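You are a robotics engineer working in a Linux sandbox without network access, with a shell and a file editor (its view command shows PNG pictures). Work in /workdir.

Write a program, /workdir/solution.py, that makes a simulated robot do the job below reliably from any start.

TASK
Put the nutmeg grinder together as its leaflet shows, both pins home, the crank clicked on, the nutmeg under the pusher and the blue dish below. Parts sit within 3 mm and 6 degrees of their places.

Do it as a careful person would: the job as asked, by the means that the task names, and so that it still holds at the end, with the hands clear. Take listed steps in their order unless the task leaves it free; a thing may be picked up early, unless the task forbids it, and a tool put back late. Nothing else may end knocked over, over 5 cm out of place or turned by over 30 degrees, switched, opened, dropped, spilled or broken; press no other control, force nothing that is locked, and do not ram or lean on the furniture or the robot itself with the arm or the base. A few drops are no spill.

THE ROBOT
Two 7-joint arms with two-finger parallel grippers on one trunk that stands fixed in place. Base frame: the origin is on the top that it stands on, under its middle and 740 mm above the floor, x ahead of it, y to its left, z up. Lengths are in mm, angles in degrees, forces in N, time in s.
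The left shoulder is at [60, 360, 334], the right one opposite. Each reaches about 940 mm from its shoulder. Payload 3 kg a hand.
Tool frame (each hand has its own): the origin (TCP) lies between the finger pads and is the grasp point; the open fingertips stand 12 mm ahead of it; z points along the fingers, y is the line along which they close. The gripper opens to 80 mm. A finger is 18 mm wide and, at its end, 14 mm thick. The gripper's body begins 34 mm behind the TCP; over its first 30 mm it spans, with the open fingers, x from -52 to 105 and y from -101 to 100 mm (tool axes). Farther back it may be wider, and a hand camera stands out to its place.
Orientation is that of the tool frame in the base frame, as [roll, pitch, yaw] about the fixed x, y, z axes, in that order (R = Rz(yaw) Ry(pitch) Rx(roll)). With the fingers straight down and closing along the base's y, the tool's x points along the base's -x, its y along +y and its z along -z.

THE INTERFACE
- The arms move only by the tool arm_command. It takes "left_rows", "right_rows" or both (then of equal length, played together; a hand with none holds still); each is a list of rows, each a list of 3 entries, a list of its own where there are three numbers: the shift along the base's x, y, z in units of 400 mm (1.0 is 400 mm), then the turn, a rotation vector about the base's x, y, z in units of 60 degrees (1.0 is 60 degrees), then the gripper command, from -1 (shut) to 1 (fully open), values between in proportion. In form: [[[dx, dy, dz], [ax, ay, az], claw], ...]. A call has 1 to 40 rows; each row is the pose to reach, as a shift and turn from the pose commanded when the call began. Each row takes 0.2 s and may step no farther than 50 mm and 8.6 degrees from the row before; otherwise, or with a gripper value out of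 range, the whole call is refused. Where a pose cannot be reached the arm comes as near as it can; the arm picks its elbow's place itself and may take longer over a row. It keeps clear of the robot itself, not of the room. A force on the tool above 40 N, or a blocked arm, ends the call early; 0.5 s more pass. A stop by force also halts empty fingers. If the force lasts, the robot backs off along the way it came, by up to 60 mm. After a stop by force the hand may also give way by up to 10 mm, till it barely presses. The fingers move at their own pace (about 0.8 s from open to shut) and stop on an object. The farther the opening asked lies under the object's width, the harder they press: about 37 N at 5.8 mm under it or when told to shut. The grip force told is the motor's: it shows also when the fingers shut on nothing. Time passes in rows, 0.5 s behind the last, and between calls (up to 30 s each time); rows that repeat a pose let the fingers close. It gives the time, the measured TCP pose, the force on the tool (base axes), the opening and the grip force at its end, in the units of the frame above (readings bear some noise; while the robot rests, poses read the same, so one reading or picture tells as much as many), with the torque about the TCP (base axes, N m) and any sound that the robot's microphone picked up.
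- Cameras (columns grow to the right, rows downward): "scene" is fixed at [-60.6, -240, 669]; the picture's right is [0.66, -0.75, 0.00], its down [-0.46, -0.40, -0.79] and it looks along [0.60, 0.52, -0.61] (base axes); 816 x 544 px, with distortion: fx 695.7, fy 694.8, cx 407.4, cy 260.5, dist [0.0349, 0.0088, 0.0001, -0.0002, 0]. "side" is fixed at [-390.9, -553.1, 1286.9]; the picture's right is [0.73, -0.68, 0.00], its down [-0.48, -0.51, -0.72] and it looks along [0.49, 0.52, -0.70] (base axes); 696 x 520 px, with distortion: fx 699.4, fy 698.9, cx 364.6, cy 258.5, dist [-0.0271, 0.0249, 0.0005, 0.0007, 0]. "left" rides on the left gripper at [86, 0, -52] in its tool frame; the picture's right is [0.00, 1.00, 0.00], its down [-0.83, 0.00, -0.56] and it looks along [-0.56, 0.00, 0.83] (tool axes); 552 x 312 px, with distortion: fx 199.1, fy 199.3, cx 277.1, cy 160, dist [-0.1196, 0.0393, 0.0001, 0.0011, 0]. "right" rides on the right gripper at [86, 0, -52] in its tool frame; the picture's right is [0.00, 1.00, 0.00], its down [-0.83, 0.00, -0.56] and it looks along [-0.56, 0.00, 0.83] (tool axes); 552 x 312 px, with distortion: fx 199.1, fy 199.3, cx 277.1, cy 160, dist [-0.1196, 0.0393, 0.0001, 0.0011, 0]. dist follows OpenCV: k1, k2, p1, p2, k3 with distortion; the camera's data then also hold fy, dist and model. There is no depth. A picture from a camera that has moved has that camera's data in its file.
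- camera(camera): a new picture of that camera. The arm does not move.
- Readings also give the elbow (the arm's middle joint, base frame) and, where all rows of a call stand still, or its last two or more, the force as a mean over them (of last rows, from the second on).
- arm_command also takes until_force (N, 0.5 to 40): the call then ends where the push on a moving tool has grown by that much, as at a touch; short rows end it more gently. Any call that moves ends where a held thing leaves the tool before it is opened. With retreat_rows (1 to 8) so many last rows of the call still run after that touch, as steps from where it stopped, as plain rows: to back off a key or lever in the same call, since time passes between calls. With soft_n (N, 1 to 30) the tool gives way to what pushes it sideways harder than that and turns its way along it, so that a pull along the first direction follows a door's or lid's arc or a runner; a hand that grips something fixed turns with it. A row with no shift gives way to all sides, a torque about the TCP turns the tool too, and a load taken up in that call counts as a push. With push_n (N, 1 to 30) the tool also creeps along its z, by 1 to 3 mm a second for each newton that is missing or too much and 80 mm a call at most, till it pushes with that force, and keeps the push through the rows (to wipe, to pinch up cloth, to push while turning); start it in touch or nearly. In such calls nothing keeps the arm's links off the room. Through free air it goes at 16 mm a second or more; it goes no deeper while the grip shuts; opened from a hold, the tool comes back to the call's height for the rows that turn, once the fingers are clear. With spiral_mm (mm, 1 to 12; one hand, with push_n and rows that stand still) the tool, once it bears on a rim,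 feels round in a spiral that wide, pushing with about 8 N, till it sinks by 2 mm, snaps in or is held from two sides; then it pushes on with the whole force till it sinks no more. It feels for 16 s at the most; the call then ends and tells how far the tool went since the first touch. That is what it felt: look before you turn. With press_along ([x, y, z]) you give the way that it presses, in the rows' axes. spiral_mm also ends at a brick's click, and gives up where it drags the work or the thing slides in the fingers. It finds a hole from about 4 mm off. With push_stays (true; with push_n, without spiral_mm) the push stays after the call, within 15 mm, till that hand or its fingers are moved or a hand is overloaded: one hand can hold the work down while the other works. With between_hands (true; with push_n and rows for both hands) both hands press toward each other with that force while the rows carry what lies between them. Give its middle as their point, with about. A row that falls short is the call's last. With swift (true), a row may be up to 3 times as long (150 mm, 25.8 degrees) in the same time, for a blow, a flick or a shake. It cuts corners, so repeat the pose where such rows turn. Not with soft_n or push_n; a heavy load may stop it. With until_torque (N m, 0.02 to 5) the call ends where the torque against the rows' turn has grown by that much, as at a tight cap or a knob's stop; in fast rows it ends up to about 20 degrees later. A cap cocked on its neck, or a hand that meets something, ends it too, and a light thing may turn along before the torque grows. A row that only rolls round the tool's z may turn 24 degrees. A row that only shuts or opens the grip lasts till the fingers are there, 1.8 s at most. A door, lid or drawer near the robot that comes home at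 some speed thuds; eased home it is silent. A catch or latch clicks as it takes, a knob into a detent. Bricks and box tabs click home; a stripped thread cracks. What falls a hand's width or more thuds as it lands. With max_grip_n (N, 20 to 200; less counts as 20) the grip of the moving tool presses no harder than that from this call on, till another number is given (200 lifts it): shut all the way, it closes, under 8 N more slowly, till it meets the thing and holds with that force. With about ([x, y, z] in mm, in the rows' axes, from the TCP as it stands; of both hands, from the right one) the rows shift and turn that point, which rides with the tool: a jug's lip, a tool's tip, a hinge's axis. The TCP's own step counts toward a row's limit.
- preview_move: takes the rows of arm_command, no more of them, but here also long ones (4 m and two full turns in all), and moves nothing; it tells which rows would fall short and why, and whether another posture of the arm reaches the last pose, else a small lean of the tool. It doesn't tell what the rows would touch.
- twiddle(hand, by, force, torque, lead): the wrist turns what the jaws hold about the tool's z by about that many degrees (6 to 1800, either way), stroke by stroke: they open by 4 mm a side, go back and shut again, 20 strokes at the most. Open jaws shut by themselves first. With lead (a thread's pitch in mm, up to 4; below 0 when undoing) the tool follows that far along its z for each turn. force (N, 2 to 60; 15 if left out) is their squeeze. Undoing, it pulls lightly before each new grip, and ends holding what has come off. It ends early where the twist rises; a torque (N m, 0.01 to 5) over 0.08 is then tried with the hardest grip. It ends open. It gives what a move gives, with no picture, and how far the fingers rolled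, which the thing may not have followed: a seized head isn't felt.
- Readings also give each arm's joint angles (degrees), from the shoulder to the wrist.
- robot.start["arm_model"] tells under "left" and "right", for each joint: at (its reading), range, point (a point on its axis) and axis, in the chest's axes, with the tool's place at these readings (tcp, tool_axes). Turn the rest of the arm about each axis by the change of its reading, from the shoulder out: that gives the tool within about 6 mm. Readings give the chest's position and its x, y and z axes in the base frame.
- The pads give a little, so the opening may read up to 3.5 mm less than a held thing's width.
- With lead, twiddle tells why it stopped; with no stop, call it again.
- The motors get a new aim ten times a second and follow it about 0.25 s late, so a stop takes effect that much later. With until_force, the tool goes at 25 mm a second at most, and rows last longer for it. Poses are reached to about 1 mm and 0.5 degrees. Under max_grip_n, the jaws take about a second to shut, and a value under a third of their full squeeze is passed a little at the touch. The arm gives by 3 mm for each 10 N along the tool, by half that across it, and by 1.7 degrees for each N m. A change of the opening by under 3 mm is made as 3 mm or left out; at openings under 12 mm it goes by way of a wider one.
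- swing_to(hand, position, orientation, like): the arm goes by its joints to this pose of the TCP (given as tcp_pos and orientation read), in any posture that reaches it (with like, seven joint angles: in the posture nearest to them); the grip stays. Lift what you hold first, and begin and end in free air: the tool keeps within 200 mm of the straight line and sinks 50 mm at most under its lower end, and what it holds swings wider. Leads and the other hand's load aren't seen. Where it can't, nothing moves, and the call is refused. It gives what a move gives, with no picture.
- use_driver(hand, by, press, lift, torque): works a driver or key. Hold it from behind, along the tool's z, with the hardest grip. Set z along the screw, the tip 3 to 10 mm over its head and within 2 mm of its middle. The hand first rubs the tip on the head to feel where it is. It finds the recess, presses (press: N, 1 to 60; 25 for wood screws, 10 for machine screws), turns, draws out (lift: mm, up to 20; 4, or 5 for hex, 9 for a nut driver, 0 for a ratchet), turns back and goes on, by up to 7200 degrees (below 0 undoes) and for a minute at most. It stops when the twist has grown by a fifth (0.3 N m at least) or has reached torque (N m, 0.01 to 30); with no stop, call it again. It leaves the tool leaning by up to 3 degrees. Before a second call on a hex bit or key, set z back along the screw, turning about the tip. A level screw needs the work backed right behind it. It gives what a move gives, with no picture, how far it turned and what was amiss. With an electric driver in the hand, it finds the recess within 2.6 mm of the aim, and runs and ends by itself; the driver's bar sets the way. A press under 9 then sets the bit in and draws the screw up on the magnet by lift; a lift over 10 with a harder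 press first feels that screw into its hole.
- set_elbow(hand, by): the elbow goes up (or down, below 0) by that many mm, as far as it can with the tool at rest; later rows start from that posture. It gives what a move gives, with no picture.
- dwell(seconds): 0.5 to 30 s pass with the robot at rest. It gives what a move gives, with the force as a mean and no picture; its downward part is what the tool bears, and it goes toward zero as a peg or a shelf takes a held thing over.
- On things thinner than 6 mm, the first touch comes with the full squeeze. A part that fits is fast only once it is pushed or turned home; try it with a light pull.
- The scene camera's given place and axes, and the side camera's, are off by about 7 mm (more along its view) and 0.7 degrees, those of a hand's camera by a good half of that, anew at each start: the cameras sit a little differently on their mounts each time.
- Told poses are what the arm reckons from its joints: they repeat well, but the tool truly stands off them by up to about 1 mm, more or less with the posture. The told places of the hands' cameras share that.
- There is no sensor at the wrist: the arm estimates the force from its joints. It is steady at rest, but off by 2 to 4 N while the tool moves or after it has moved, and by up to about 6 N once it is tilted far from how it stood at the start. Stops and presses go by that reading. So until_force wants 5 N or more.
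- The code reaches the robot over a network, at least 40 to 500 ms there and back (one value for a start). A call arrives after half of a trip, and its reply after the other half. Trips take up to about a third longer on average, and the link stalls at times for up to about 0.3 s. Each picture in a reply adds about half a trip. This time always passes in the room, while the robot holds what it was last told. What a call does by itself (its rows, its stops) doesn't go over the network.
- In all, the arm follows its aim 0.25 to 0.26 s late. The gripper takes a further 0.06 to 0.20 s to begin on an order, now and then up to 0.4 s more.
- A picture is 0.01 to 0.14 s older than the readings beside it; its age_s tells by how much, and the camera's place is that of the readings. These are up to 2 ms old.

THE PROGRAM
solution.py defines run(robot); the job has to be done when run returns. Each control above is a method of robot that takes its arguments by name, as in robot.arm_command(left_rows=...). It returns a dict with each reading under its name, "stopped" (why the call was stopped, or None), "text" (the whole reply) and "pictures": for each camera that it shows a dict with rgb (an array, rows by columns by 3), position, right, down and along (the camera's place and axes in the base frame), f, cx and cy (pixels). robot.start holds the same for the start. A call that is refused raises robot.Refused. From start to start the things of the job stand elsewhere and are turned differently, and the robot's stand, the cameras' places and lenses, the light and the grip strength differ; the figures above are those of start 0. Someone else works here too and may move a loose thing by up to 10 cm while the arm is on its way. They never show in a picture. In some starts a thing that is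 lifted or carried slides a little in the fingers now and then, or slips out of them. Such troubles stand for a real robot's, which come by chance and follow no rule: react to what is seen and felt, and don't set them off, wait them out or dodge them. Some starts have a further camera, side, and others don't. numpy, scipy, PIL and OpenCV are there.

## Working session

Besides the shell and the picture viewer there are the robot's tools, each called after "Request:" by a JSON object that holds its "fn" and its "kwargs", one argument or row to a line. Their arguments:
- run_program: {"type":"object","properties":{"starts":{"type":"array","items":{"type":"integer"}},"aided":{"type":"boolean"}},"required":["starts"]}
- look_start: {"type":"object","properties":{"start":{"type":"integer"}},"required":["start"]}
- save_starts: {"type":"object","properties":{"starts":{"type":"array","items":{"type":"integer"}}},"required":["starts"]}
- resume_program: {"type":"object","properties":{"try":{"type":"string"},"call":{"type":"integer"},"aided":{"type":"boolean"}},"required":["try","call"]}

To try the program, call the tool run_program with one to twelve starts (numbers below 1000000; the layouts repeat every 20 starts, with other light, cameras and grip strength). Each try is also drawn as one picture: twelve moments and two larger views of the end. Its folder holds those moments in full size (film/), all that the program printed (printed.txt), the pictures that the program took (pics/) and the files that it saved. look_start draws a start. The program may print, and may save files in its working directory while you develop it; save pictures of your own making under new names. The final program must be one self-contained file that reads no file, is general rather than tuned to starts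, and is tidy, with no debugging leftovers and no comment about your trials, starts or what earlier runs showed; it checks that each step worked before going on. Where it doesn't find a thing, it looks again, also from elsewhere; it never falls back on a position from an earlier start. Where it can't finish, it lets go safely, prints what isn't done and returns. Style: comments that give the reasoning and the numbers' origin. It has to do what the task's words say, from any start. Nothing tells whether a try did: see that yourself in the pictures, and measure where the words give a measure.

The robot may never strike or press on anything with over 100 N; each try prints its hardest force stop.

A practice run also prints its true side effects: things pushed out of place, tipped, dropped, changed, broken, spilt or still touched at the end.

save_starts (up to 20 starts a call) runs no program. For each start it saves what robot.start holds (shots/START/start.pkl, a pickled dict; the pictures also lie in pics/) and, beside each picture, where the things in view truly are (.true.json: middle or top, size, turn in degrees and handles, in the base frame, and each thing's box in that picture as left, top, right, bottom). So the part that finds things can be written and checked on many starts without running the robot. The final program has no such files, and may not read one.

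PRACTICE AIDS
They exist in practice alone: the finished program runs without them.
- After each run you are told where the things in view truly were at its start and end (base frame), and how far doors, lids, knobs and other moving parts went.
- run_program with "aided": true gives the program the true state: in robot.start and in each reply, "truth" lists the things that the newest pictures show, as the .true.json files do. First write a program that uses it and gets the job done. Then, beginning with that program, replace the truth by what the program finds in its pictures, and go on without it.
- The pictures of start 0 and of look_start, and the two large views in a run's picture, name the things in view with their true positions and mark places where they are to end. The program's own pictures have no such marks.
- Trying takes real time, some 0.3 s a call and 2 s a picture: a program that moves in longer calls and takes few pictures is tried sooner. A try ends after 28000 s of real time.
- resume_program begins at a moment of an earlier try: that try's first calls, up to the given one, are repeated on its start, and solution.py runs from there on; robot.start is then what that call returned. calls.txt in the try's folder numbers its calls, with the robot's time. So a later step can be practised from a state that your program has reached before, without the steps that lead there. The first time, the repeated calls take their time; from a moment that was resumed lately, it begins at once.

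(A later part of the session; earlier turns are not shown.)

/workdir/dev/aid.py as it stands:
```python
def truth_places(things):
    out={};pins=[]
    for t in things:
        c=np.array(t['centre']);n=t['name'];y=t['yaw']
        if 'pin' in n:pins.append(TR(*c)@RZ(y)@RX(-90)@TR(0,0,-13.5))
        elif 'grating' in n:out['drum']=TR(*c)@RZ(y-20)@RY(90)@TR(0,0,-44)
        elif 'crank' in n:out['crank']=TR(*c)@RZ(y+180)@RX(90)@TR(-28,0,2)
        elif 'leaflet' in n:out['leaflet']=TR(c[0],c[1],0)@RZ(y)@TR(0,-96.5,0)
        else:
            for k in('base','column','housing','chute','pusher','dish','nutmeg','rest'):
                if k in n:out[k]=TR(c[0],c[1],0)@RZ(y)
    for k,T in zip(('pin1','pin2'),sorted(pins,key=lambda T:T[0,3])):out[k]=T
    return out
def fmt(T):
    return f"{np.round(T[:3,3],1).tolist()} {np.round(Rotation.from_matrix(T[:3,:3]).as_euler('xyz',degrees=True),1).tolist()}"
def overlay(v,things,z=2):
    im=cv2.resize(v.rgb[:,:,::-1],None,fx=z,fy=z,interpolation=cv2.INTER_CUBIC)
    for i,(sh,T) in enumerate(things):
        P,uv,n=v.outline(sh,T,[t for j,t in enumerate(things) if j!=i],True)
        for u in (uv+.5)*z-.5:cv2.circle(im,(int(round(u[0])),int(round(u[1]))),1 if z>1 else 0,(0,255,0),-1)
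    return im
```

```bash
cd /workdir; cat src/b_parts.py src/f_find.py
```

```text
# ---------------------------------------------------------------------------
# The parts. Sizes were measured in close-up pictures; they are those of the edges as a camera sees
# them, which bevels draw in by some tenths of a mm.
# ---------------------------------------------------------------------------


class Shape:
    """A thing's surface (what it hides), its edges (what is seen of it) and its bulk (what may be hit)."""

    def __init__(self):
        self.tri = np.zeros((0, 3, 3))
        self.edges = np.zeros((0, 13))      # point, direction, the two faces' normals, whether it is sharp
        self.solids = []                    # pose, half sizes, whether it is round about its z

    def loft(self, rings, T=EYE4):
        """Joins rings of points by faces. The rings run up the outside and down the inside."""
        G = np.array([apply(T, ring) for ring in rings])
        H = np.roll(G, -1, 1)
        N = unit(np.cross(H[1:] - G[:-1], G[1:] - H[:-1]))
        tri = np.concatenate([np.stack([G[:-1], H[:-1], H[1:]], 2), np.stack([G[:-1], H[1:], G[1:]], 2)])
        tri = tri.reshape(-1, 3, 3)
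        area = np.linalg.norm(np.cross(tri[:, 1] - tri[:, 0], tri[:, 2] - tri[:, 0]), axis=1)
        self.tri = np.vstack([self.tri, tri[area > 1e-6]])
        for i in range(len(G) - 1):
            for j in range(G.shape[1]):
                self.edge(G[i, j], G[i + 1, j], N[i, j], N[i, j - 1])
                if i:
                    self.edge(G[i, j], H[i, j], N[i - 1, j], N[i, j])
        return self

    def edge(self, a, b, n1, n2, sharp=False):
        length = np.linalg.norm(b - a)
        if length > 0.3:
            n = max(1, int(round(length / 2.5)))
            points = a + (np.arange(n)[:, None] + 0.5) / n * (b - a)
            rest = np.r_[(b - a) / length, n1, n2, sharp or n1 @ n2 < 0.8]
            self.edges = np.vstack([self.edges, np.c_[points, np.tile(rest, (n, 1))]])

    def turned(self, profile, T=EYE4, sides=32):
        a = np.arange(sides) * 2 * np.pi / sides
        return self.loft([np.c_[r * np.cos(a), r * np.sin(a), z + 0 * a] for r, z in profile], T)

    def square(self, profile, T=EYE4):
        return self.loft([[[r, r, z], [-r, r, z], [-r, -r, z], [r, -r, z]] for r, z in profile], T)

    def block(self, low, high, T=EYE4):
        middle, half = (np.array(high) + low) / 2, (np.array(high) - low) / 2
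        return self.square([(0, -1), (1, -1), (1, 1), (0, 1)], T @ pose(middle, np.diag(half)))

    def plate(self, x, y, z, corner):
        a = np.radians(np.arange(24) % 6 * 18 + np.arange(24) // 6 * 90)
        mid = np.radians(45 + np.arange(24) // 6 * 90)
        rim = np.c_[np.sign(np.cos(mid)) * (x - corner) + corner * np.cos(a),
                    np.sign(np.sin(mid)) * (y - corner) + corner * np.sin(a)]
        return self.loft([np.c_[rim * k, h + 0 * a] for k, h in ((0, 0), (1, 0), (1, z), (0, z))])

    def ball(self, r, T):
        return self.turned([(r * np.sin(a), -r * np.cos(a)) for a in np.linspace(0, np.pi, 11)], T, 20)

    def hole(self, r, T):
        """The rim of a hole in a flat face."""
        sides = max(12, int(r * 2.4))
        a = np.arange(sides + 1) * 2 * np.pi / sides
        P = apply(T, np.c_[np.cos(a), np.sin(a), 0 * a] * r / np.cos(np.pi / sides))
        for i in range(sides):
            self.edge(P[i], P[i + 1], T[:3, 2], T[:3, 2], True)
        return self

    def cross_holes(self, x, half, z):
        return self.hole(3.35, TR(x, half, z) @ RX(-90)).hole(3.35, TR(x, -half, z) @ RX(90))

    def bulk(self, half, T, is_round=False):
        self.solids.append((T, np.array(half, float), is_round))
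        return self


SOCKET_X, RECESS_X = -34.0, 32.0        # along the base, from its middle
AXLE_Z = 52.8                           # the drum's axis over the housing's foot


def make_shapes():
    """Standing parts have their origin under their middle; pin, drum and crank have their axis along z."""
    s = {name: Shape() for name in ("base", "column", "housing", "pin", "drum", "crank", "chute", "nutmeg",
                                    "pusher", "dish", "rest", "leaflet")}
    (s["base"].plate(74.8, 51.7, 15.4, 10)
     .square([(21.85, 14), (21.85, 38.4), (15.6, 38.4), (15.6, 14)], TR(SOCKET_X, 0, 0))
     .cross_holes(SOCKET_X, 21.85, 28.8).hole(23.6, TR(RECESS_X, 0, 15.5))
     .bulk((75, 52, 8), TR(0, 0, 8)).bulk((22, 22, 12), TR(SOCKET_X, 0, 27)))
    (s["column"].square([(0, 0), (13.7, 0), (14.9, 1.3), (14.9, 78.5), (13.7, 79.8), (0, 79.8)])
     .cross_holes(0, 14.9, 13).cross_holes(0, 14.9, 67).bulk((15, 15, 40), TR(0, 0, 40)))
    axle = TR(0, 0, AXLE_Z) @ RY(90)
    (s["housing"].square([(0, 0), (21.9, 0), (21.9, 26), (0, 26)]).cross_holes(0, 21.9, 10.5)
     .square([(22.6, 68), (22.6, 92.4), (18.6, 92.4), (18.6, 81), (0, 81)])
     .turned([(0, -28.8), (28.1, -28.8), (28.1, 24.8), (23.5, 24.8), (23.5, -25), (0, -25)], axle, 48)
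     .hole(8.2, axle @ TR(0, 0, -28.8) @ RY(180))
     .bulk((22.6, 22.6, 46.5), TR(0, 0, 46.5)).bulk((28.2, 28.2, 27), axle @ TR(0, 0, -2), True))
    # The pin's origin lies in its head's inner face.
    (s["pin"].square([(0, -22), (7.4, -22), (9, -20.4), (9, -1.6), (7.4, 0), (0, 0)])
     .turned([(3, 0), (3, 45.5), (1.3, 49), (0, 49)], sides=16)
     .bulk((9, 9, 11), TR(0, 0, -11)).bulk((3, 3, 24.5), TR(0, 0, 24.5), True))
    # The drum's origin lies in its rim's outer face.
    (s["drum"].turned([(0, 60), (20.1, 60), (20.1, 0), (25.25, 0), (25.25, 5.7), (22.7, 5.7), (22.7, 64.4),
                       (0, 64.4)], sides=48).turned([(7.5, 64.4), (7.5, 86.2), (6.2, 87.7), (0, 87.7)], sides=20)
     .bulk((25.4, 25.4, 3), TR(0, 0, 3), True).bulk((23, 23, 32.5), TR(0, 0, 32.5), True)
     .bulk((7.5, 7.5, 12), TR(0, 0, 76), True))
    # The crank's origin lies in its hub's closed end; its arm runs along x.
    (s["crank"].turned([(0, 0), (14, 0), (14, 22), (8.1, 22), (8.1, 5), (0, 5)])
     .block((10, -7.6, 0), (62.8, 7.6, 4.6)).ball(13.8, TR(55.5, 0, -14))
     .bulk((14, 14, 11), TR(0, 0, 11), True).bulk((27, 8, 2.5), TR(36, 0, 2.5))
     .bulk((14, 14, 13), TR(56, 0, -13), True))
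    (s["chute"].square([(14.5, 0), (17.9, 0), (17.9, 41.3), (14.5, 41.3), (14.5, 0)])
     .bulk((18, 18, 21), TR(0, 0, 21)))
    s["nutmeg"].ball(10.9, TR(0, 0, 11)).bulk((11, 11, 11), TR(0, 0, 11), True)
    (s["pusher"].square([(0, 0), (13.75, 0), (13.75, 36.3), (0, 36.3)])
     .turned([(7.7, 36), (7.7, 41), (11.45, 44.2), (11.45, 55.7), (7, 59.9), (0, 59.9)], sides=24)
     .bulk((14, 14, 19), TR(0, 0, 19)).bulk((12, 12, 12), TR(0, 0, 48), True))
    (s["dish"].turned([(0, 0), (20.7, 0), (28.1, 23.4), (26.1, 23.4), (18.7, 2), (0, 2)], sides=48)
     .bulk((28, 28, 12), TR(0, 0, 12), True))
    # The rest is a board with a hole to hang it by, two forks for the pins and two rails for the drum.
    (s["rest"].plate(124.8, 54.8, 9.6, 10).hole(6, TR(-100, 28, 9.7)).bulk((125, 55, 10), EYE4)
     .bulk((35, 6, 10.5), TR(-40, 5, 10.5)).bulk((25, 18, 10.5), TR(68, 0, 10.5)))
    # The leaflet's origin lies under the middle of its foot edge. It leans back by 30 degrees, and the wall
    # stands behind its prop.
    (s["leaflet"].block((-210, 0, 0), (210, 2, 300), TR(0, 0, 5) @ RX(-30))
     .bulk((212, 60, 158), RX(-30) @ TR(0, 57, 153)).bulk((900, 100, 450), TR(0, 295, 450)))
    s["pin1"] = s["pin2"] = s["pin"]
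    return s


SHAPES = make_shapes()
SQUARE, ROUND = range(0, 360, 90), range(0, 360, 30)
# Turns that leave a part as it was.
ALIKE = {
    "column": [RZ(a) @ end for a in (0, 180) for end in (EYE4, TR(0, 0, 80) @ RX(180))],
    "chute": [RZ(a) @ end for a in SQUARE for end in (EYE4, TR(0, 0, 41.7) @ RX(180))],
    "pin": [RZ(a) for a in SQUARE], "pusher": [RZ(a) for a in SQUARE],
    "drum": [RZ(a) for a in ROUND], "nutmeg": [RZ(a) for a in ROUND], "dish": [RZ(a) for a in ROUND],
}


def kind(name):
    return name.rstrip("12")


def alike_poses(name, T):
    return T @ np.array(ALIKE.get(kind(name), [EYE4]))


def finger_shape(width):
    """What the fingers may hide in their hand's picture, in the tool frame, drawn a little too large."""
    shape = Shape()
    for side in (1, -1):
        shape.loft([[[x, side * (width / 2 + y), z] for x, y in ((h, b), (-h, b), (-h, a), (h, a))][::side]
                    for h, a, b, z in ((0, 12, 12, -45), (14, 1, 30, -45), (11.5, -1, 17, -10), (11, -1, 15, 14),
                                       (0, 7, 7, 14))])
    return shape


# ---------------------------------------------------------------------------
# Finding: pictures are laid onto level slices over the table, where a part's edges agree at their height
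# ---------------------------------------------------------------------------

CELL, LEVEL = 2.5, 5.0      # mm across and up; a picture from 350 mm has 1.8 mm a pixel


def tints(image):
    """How red, blue, dark grey, pale and brown each pixel is, from 0 to 1. Ratios hold in any light; wood, which
    is nearest to red, has more green than blue."""
    r, g, b = np.moveaxis(image, -1, 0)
    total = r + g + b + 30
    grey = (0.13 - np.abs(r - b) / total) / 0.05
    return np.clip([((r - 2 * g + b) / total - 0.05) / 0.1, ((b - r) / total - 0.03) / 0.08,
                    np.minimum(grey, (450 - total) / 100), np.minimum(grey + 0.5, (total - 300) / 100),
                    ((r - b) / total - 0.06) / 0.06], 0, 1)


RED, BLUE, DARK, PALE, BROWN = range(5)
# Points inside a part, with the colour that is seen there from any side.
PAINT = {
    "base": [(DARK, x, y, 14) for x in (-55, 0, 55) for y in (-35, 35)],
    "pin": [(RED, 0, 0, -11)],
    "drum": [(RED, 24 * np.cos(a), 24 * np.sin(a), 1.5) for a in range(6)],
    "crank": [(RED, 0, 0, 11), (DARK, 55.5, 0, -14)],
    "chute": [(RED, x, y, 21) for x in (-14, 14) for y in (-14, 14)],
    "nutmeg": [(BROWN, x, y, 13) for x in (-2, 2) for y in (-2, 2)],
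    "dish": [(BLUE, x, y, 10) for x in (-12, 12) for y in (-12, 12)],
    "leaflet": [(PALE, x, 6, 15) for x in range(-195, 196, 30)],
}


class Slices:
    """What some views show of a patch of the table, slice by slice.

    An edge is a complex number whose angle is twice the edge's: so its two sides count alike, while
    edges that cross, as in clutter, cancel. `slack` (mm) widens the edges for cameras that are unsure."""

    def __init__(self, views, low, high, slack):
        self.views, self.low, self.slack, self.done = views, np.array(low, float), slack, {}
        self.grid = np.stack(np.meshgrid(np.arange(low[0], high[0], CELL), np.arange(low[1], high[1], CELL), [0.0]),
                             -1)[:, :, 0]

    def __getitem__(self, level):
        if level not in self.done:
            edges, colours, count = 0, 0, 0.5       # half a blank view, so that one view alone counts less
            for view in self.views:
                Q = apply(inv(view.T), self.grid + UP * level * LEVEL)
                u, v = np.moveaxis(view.pixels(Q).astype(np.float32), -1, 0)
                image = cv2.remap(view.image, u, v, cv2.INTER_LINEAR, borderMode=cv2.BORDER_REPLICATE)
                seen = cv2.remap(view.free, u, v, cv2.INTER_NEAREST) * (Q[..., 2] > 20)
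                slope = (cv2.Sobel(image, -1, 1, 0) + 1j * cv2.Sobel(image, -1, 0, 1)) / 8
                edge = (slope * slope).sum(2) * 100 / (image.mean(2) + 10)
                size = np.sqrt(np.abs(edge)) + 1e-6
                edges = edges + seen * edge / size / (size + 8)
                colours, count = colours + seen * tints(image), count + seen
            layers = np.stack([edges.real, edges.imag, *colours]) / count
            self.done[level] = [cv2.GaussianBlur(a.astype(np.float32), (0, 0), self.slack / CELL) for a in layers]
        return self.done[level]

    def gather(self, terms):
        """For each place of a thing, the weighted sum of layers at points that go with it."""
        total = np.zeros(self.grid.shape[:2], np.float32)
        rows, columns = total.shape
        for layer, weight, (x, y, z) in terms:
            i, j = int(round(y / CELL)), int(round(x / CELL))
            if abs(i) < rows and abs(j) < columns:
                part = total[max(-i, 0):rows - max(i, 0), max(-j, 0):columns - max(j, 0)]
                values = self[int(round(z / LEVEL))][layer]
                part += weight * values[max(i, 0):rows + min(i, 0), max(j, 0):columns + min(j, 0)]
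        return total

    def guesses(self, name, lying, period):
        """The likeliest poses of a part that rests as `lying` does; it looks the same every `period` degrees."""
        shape, eye = SHAPES[name], TR(0, 0, 400) @ RX(180)
        C = inv(eye) @ lying
        e = shape.edges[facing(shape.edges, inv(C)[:3, 3])]
        e = e[~hidden(apply(C, e[:, :3]), apply(C, shape.tri))]
        P, d = apply(lying, e[:, :3]), e[:, 3:6] @ lying[:3, :3].T
        keep = np.nonzero((np.abs(d[:, 2]) < 0.9) & (P[:, 2] < 100))[0]
        keep = np.random.default_rng(0).permutation(keep)[:90]
        P, across = P[keep], -unit(d[keep, :2]).view(complex)[:, 0] ** 2
        paint = np.array(PAINT.get(kind(name), np.zeros((0, 4))))
        # From one turn to the next, the farthest point goes by two cells.
        yaws = np.linspace(0, period, int(np.radians(period) * np.hypot(*P.T[:2]).max() / (2 * CELL)) + 1, False)
        best, best_yaw = np.full(self.grid.shape[:2], -1.0), np.zeros(self.grid.shape[:2])
        for yaw in yaws:
            Q, w = apply(RZ(yaw), P), across * np.exp(2j * np.radians(yaw)) / len(P)
            score = self.gather([(k, float(a), p) for k, part in enumerate((w.real, w.imag)) for a, p in zip(part, Q)])
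            if len(paint):
                spots = apply(RZ(yaw) @ lying, paint[:, 1:])
                score *= self.gather([(2 + int(c), 1 / len(paint), p) for c, p in zip(paint[:, 0], spots)])
            best_yaw[score > best] = yaw
            best = np.maximum(best, score)
        i, j = np.nonzero((best >= cv2.dilate(best, np.ones((7, 7)))) & (best > 0.05))
        order = np.argsort(-best[i, j])[:60]
        return [(best[i[k], j[k]], pose(self.grid[i[k], j[k]]) @ RZ(best_yaw[i[k], j[k]]) @ lying) for k in order]


def laid(name, *turns):
    """Poses in which a part rests with its middle over the origin, for pairs of a turn and its period."""
    corners = [apply(R, SHAPES[name].tri.reshape(-1, 3)) for R, _ in turns]
    return [(pose((P.min(0) + P.max(0) * [1, 1, 0]) / [-2, -2, -1]) @ R, period)
            for P, (R, period) in zip(corners, turns)]


# How each part can rest on the table, the way it is laid out first, and the degrees after which it looks
# the same again. The odd angles are those at which a second edge comes down on the table.
LYING = {
    "base": [(EYE4, 360)], "leaflet": [(EYE4, 360)],
    "dish": laid("dish", (EYE4, 1), (RX(180), 1), (RX(72.5), 360)),
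    "chute": laid("chute", (EYE4, 90), (RX(90), 180)),
    "crank": laid("crank", (RX(-90) @ RZ(180), 360), (RX(-90), 360), (RY(160.4), 360), (RY(-22.6), 360)),
    "housing": [(EYE4, 360)] + laid("housing", *((R, 360) for R in (RY(90), RY(-90), RX(83), RX(-83), RX(180)))),
    **{name: laid(name, (RX(-90), 360), (EYE4, 90)) for name in ("pin1", "pin2")},
    "drum": laid("drum", (RX(-92.5) @ RZ(90), 360), (EYE4, 1)),
    "column": laid("column", (EYE4, 90), (RX(90), 180), (RY(90), 180)),
    "pusher": laid("pusher", (EYE4, 90), (RX(90), 360)),
    "nutmeg": [(EYE4, 1)],
}
# At first these lie in the rest's forks and rails.
ON_REST = {"pin": TR(0, -13.5, 19) @ RX(-90), "drum": TR(0, -44, 39) @ RX(-90) @ RZ(90)}
# Share of an outline that lies on edges: a part that is there gets 0.44 to 0.8, clutter mostly under 0.35.
SURE, LIKELY, ABSENT = 0.46, 0.38, 0.3


def others(places, *names):
    return [(SHAPES[name], T) for name, T in places.items() if name not in names]


def middle_of(name, T):
    return apply(T, SHAPES[name].tri.mean((0, 1)))


def resting(name, T, mm, degrees, loose=0.0):
    """A part that may have slid on what it rests on; a `loose` one may also lie higher or aslant."""
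    yaw = 0 if name in ("dish", "nutmeg") and T[2, 2] > 0.99 else degrees
    return Body([(name, EYE4)], T, (mm, mm, loose, 2 * loose, 2 * loose, yaw), axes=inv(T) @ pose(middle_of(name, T)))


def painted(name, T, views, screens):
    """How much of its colour shows where a part would be at T, from 0 to 1. Points over 16 mm behind the part's
    own faces are left out, and a quarter of the rest may be spoilt by gloss or shade."""
    shares = []
    for view in views:
        to_camera = inv(view.T)
        for colour, *point in PAINT.get(kind(name), ()):
            Q = apply(to_camera @ T, [point])
            u, v = np.clip(view.pixels(Q)[0], 0, view.size - 1).astype(int)
            if (view.free[v, u] and not hidden(Q - 15 * unit(Q), apply(to_camera @ T, SHAPES[name].tri))[0]
                    and not any(hidden(Q, apply(to_camera @ S, shape.tri))[0] for shape, S in screens)):
                shares.append(tints(view.image[v, u])[colour])
    return min(1.33 * sum(shares) / max(len(shares), 1), 1.0)


def hole_contrast(T, views, screens):
    """How much darker than their faces the column's pin holes look, if it stands at T."""
    # Five spots lie in a hole, and four on the face round it.
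    spots = np.array([[0, 0, 0]] + [[r * x, 0, r * z] for r in (1, 7) for x, z in ((1, 0), (-1, 0), (0, 1), (0, -1))])
    total, weights = 0.0, 0.01
    for view in views:
        to_camera = inv(view.T)
        for side in (1, -1):
            for z in (12.7, 66.8):
                Q = apply(to_camera @ T, spots + [0, side * 14.8, z])
                squarely = -side * unit(Q[0]) @ (to_camera @ T)[:3, 1]
                u, v = np.clip(view.pixels(Q), 0, view.size - 1).T.astype(np.float32)
                if (squarely > 0.2 and view.free[v.astype(int), u.astype(int)].all()
                        and not any(hidden(Q[:1], apply(to_camera @ S, shape.tri))[0] for shape, S in screens)):
                    grey = cv2.remap(view.image, u[None], v[None], cv2.INTER_LINEAR)[0].mean(1)
                    weight = squarely * (200 / Q[0, 2]) ** 2
                    total, weights = total + weight * (1 - grey[:5].mean() / grey[5:].mean()), weights + weight
    return total / weights


def fitted(name, T, views, screens, mm, loose=0.0):
    """A resting part fitted from about T. What its outline hardly tells is settled by trying each way:
    where the housing's mouth is, and which of the column's faces have the holes."""
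    turns = SQUARE if name == "housing" and abs(T[2, 2]) > 0.9 else (0,)
    bodies = [resting(name, T @ RZ(a), mm, 8, loose) for a in turns]
    for body in bodies:
        fit([body], views, (mm * 200 / np.mean([gap(view.T, T)[0] for view in views]) // 0.5 * 0.5 + 1,), screens)
    body = max(bodies, key=lambda body: body.score)
    if name == "column":
        as_fitted, crosswise = (hole_contrast(body.T @ RZ(a), views, screens) for a in (0, 90))
        if crosswise > as_fitted + 0.03:
            body.start, body.axes = body.start @ RZ(90), RZ(-90) @ body.axes
    return body


def first_pose(name):
    return [(ON_REST.get(kind(name), LYING[name][0][0]), LYING[name][0][1])]


def flat_poses(name):
    """How a part may lie flat on the table, on the rest or on the base's plate."""
    poses = [(TR(0, 0, lift) @ lying, period) for lying, period in LYING[name] for lift in (0, 10, 16)]
    return poses[:1] if name == "base" else poses + first_pose(name) * (name == "drum")


def leaning_poses(name):
    """How a part may lean on an edge, in steps of about 13 degrees."""
    turns = [lying for lying, _ in LYING[name]]
    for tilt, step in ((13, 90), (26, 45)) * (name not in ("base", "nutmeg")):
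        for R in (RX(tilt) @ RZ(a) @ lying for a in range(0, 360, step) for lying, _ in LYING[name]):
            if (alike_poses(name, R)[:, 2, :3] @ np.array(turns)[:, 2, :3].T).max() < np.cos(np.radians(9)):
                turns.append(R)
    leaning = laid(name, *((R, 360) for R in turns[len(LYING[name]):]))
    return [(TR(0, 0, lift) @ lying, period) for lying, period in leaning for lift in (0, 11)]


def could_rest(name, T, places, slack):
    """Two things cannot fill the same room, and a part's middle lies among the points that bear it, which are
    those within `slack` mm of the table or of another thing."""
    shape = SHAPES[name]
    inner = [S[:3, 3] + S[:3, 2] * half[2] * k for S, half, _ in shape.solids for k in (-0.5, 0, 0.5)]
    weighty = np.average(inner[1::3], 0, [half.prod() for _, half, _ in shape.solids])
    points = apply(T, np.vstack([shape.edges[::3, :3]] + inner * (name != "dish")))
    balls = np.c_[points, np.zeros(len(points))][:, None]
    # The dish and the rest's forks and rails count as blocks, though there is room in them.
    board = solids_of({"rest": places["rest"]})[:1] if "rest" in places else []
    taken = solids_of(places, but=[name, "rest", "dish"]) + board
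    borne = points[distance(balls, solids_of(places, but=[name]), slack + 1) < slack, :2].astype(np.float32)
    return distance(balls, taken).min() > -5 and ("rest" not in places or len(borne) > 0 and cv2.pointPolygonTest(
        cv2.convexHull(borne), apply(T, weighty)[:2].tolist(), True) > -8)


def candidates(name, slices, places, poses, loose=0):
    """Fits of a part where the slices suggest it in one of these poses, best first. `places` are the other things."""
    def ranked_with(T, mm=2 * slices.slack + 1):
        body = fitted(name, T, slices.views, screens, mm, loose)
        # Among many poses some will fit clutter by chance, so then the colour has to be right, too.
        if len(poses) > 1 and kind(name) in PAINT:
            body.score -= 0.2 * (1 - painted(name, body.T, slices.views, screens))
        possible = body.points > 30 and could_rest(name, body.T, places, 3)
        return sorted(bodies + [body], key=lambda body: -body.score) if possible else bodies

    guesses = sorted((guess for lying, period in poses for guess in slices.guesses(name, lying, period)),
                     key=lambda guess: -guess[0])
    bodies, screens, dice = [], others(places, name), np.random.default_rng(0)
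    for k, T in enumerate(islice((T for _, T in guesses if could_rest(name, T, places, 3 + loose)), 16)):
        bodies = ranked_with(T)
        bodies = ranked_with(T, 1.2) if loose else bodies
        if bodies and bodies[0].score > SURE and k >= (5 if len(poses) > 1 else 1):
            break
    # With all six freedoms, a fit is easily caught on wrong edges, so the best ones are shaken.
    for k in range(36 * bool(loose and bodies)):
        body = bodies[min(k % 3, len(bodies) - 1)]
        shake = body.axes @ twist(dice.normal(size=6) * [1.5, 1.5, 1.5, 3, 3, 2]) @ inv(body.axes)
        bodies = ranked_with(body.T @ shake, 1.2 + 2 * (k % 2))
    return bodies


def recognised(name, slices, places, fallen):
    """The best fit of a part in close pictures, or None. A leaning pose has more freedom to suit chance edges,
    so it has to fit better than a flat one."""
    flat = [body for body in candidates(name, slices, places, (flat_poses if fallen else first_pose)(name))[:1]
            if body.score > LIKELY]
    if fallen and not (flat and flat[0].score > SURE and air_round(name, flat[0].T, places, 6)[0] > 5):
        for body in candidates(name, slices, places, leaning_poses(name), 4)[:1]:
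            if body.score - 0.03 > max([0.4] + [other.score for other in flat]):
                return body
    return flat[0] if flat else None


def nearest_rest(name, T):
    """The pose over the origin in which a part comes to rest, if it is let go turned as it is at T."""
    poses = np.vstack([alike_poses(name, lying) for lying, _ in LYING[name]])
    return poses[(poses[:, 2, :3] @ T[2, :3]).argmax()]


def rest_under(places):
    """The rest is wood on wood and shows badly, but at first the pins and the drum lie on it: their middles
    at (-65, -15), (-15, -15) and (60, 0)."""
    pins = (apply(places["pin1"], [0, 0, 13.5]) + apply(places["pin2"], [0, 0, 13.5])) / 2
    x, y, _ = apply(places["drum"], [0, 0, 44])
    return TR(x, y, 0) @ RZ(np.degrees(np.arctan2(y - pins[1], x - pins[0]) - np.arctan2(15, 100))) @ TR(-60, 0, 0)
```

```bash
cd /workdir; cat dev/lg.py; cat dev/dbg.py | head -120; ls runs/068_start68 | head -20; ls runs/068_start68/pics | head
```

```text
import sys;sys.path.insert(0,'/workdir/dev')
from core import *
exec(open('/workdir/dev/aid.py').read())
import pickle,glob
def load(run):
    r=str(run).split('_');d=glob.glob(f'/workdir/runs/{int(r[0]):03d}_'+('start'+r[1] if r[1:] else '*'))[0];out=[]
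    for tag,pic,tool,w,places,ld,grip,fix in pickle.load(open(d+'/log.pkl','rb')):
        m=Mount(.2,.05);m.fix=fix;m.kept=fix.copy();v=View(pic,m,tool,w,[(SHAPES[ld],tool@grip)] if ld else []);v.load=ld;P=dict(places)
        if ld:P[ld]=tool@grip
        out.append((tag,v,P))
    return out
if __name__=='__main__':
    L=load(sys.argv[1])
    if len(sys.argv)<3:print([(i,l[0][:20]) for i,l in enumerate(L)])
    else:
        z=float(sys.argv[3]) if len(sys.argv)>3 else 1.4
        ims=[]
        for i in map(int,sys.argv[2].split(',')):
            tag,v,P=L[i];im=overlay(v,[(SHAPES[k],T) for k,T in P.items()],2) if len(sys.argv)<5 else cv2.resize(v.rgb[:,:,::-1],None,fx=2,fy=2,interpolation=cv2.INTER_CUBIC)
            im=cv2.resize(im[:,150:-150],None,fx=z/2,fy=z/2,interpolation=cv2.INTER_AREA);cv2.putText(im,f'{i} {tag}',(5,20),0,.6,(255,0,255),2);ims.append(im)
        n=3 if z<1.6 else 2
        while len(ims)%n and len(ims)>n:ims.append(ims[0]*0)
        cv2.imwrite('/workdir/pics/a.png',np.vstack([np.hstack(ims[k:k+n]) for k in range(0,len(ims),n)]))
import pickle,time as _time,traceback as _tb,copy as _copy
STATES={}
LOG=[];TRUTH={};LAST=[''];OUT=[None]
def dbg(*a):
    if OUT[0] is None:OUT[0]=open('dbg.txt','w')
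    print(*a,flush=True,file=OUT[0])
    if not str(a[0]).startswith(' '):LAST[0]=' '.join(map(str,a[:2]))
def dbg_call(j,control,args,r):
    j.calls=getattr(j,'calls',0)+1
    STATES[j.calls]=_copy.deepcopy(dict(job={k:v for k,v in vars(j).items() if k not in('robot','reply','arms','left','right')},
        arms=[{k:(vars(v) if k=='mount' else v) for k,v in vars(a).items() if k not in('job','robot','chain','other')} for a in j.arms],q=[a.read('joint angles') for a in j.arms]))
    if r.get('stopped') and 'until_force' not in args:dbg('   stop:',control,r['stopped'])
    for l in r['text'].split('\n'):
        if 'heard' in l or 'short' in l:dbg('   #',j.calls,l[:200])
def dbg_look(a,r):
    TRUTH['now']=r.get('truth')
    p=r['pictures'][a.hand];LOG.append((f"{getattr(a.job,'calls',0)} {LAST[0]}",{k:p[k] for k in('position','right','down','along','f','fy','cx','cy','dist','rgb')},a.T,a.width,dict(a.job.places),a.load,a.grip,a.mount.fix.copy()));dbg(f'  [look {len(LOG)-1} call {a.job.calls} t {a.job.reply["time"]:.0f}]')
def dbg_truth(j):
    dbg('found',{n:(T[:2,3].round().tolist(),round(yaw_of(T))) for n,T in j.places.items()})
def dbg_end(j):
    pickle.dump(LOG,open('log.pkl','wb'));pickle.dump(STATES,open('states.pkl','wb'));dbg('cpu',round(_time.process_time()))
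MID={'pin':(0,0,13.5),'column':(0,0,40),'housing':(-2,0,46.5),'drum':(0,0,44),'chute':(0,0,21),'nutmeg':(0,0,11),'pusher':(0,0,30),'dish':(0,0,12),'base':(0,0,20),'crank':(28,0,-2)}
def true_mid(name,near):
    key={'drum':'grating','base':'iron'}.get(kind(name),kind(name))
    c=[np.array(t['centre'],float) for t in (TRUTH.get('now') or []) if key in t['name']]
    return min(c,key=lambda p:np.linalg.norm(p-near)) if c else None
def dbg_held(a):
    mine=apply(a.T@a.grip,MID[kind(a.load)]);t=true_mid(a.load,mine)
    if t is not None:dbg('     truth-mine',(t-mine).round(1),'truth in tool',apply(inv(a.T),t).round(1))
def dbg_seen(j,name):
    mine=apply(j.places[name],MID[kind(name)]);t=true_mid(name,mine)
    if t is not None:dbg('     truth-mine',name,(t-mine).round(1))

_run=run;_J=[];_init=Job.__init__
def _init2(self,robot):_init(self,robot);_J.append(self)
Job.__init__=_init2
def run(robot):
    try:_run(robot)
    except Exception:dbg_end(_J[0]);raise
def dbg_true(name,near):
    key={'drum':'grating','base':'iron'}.get(kind(name),kind(name))
    for t in TRUTH.get('now') or []:
        if key in t['name']:dbg('  TRUE',name,t['centre'],'yaw',t['yaw'],'tilt',t.get('tilt'),t.get('foot_top_z'))
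calls.txt
dbg.txt
film
film.png
log.pkl
pics
printed.txt
solution.py
states.pkl
000_left.json
000_left.png
000_right.json
000_right.png
000_scene.json
000_scene.png
000_side.json
000_side.png
005_left.json
005_left.png
```

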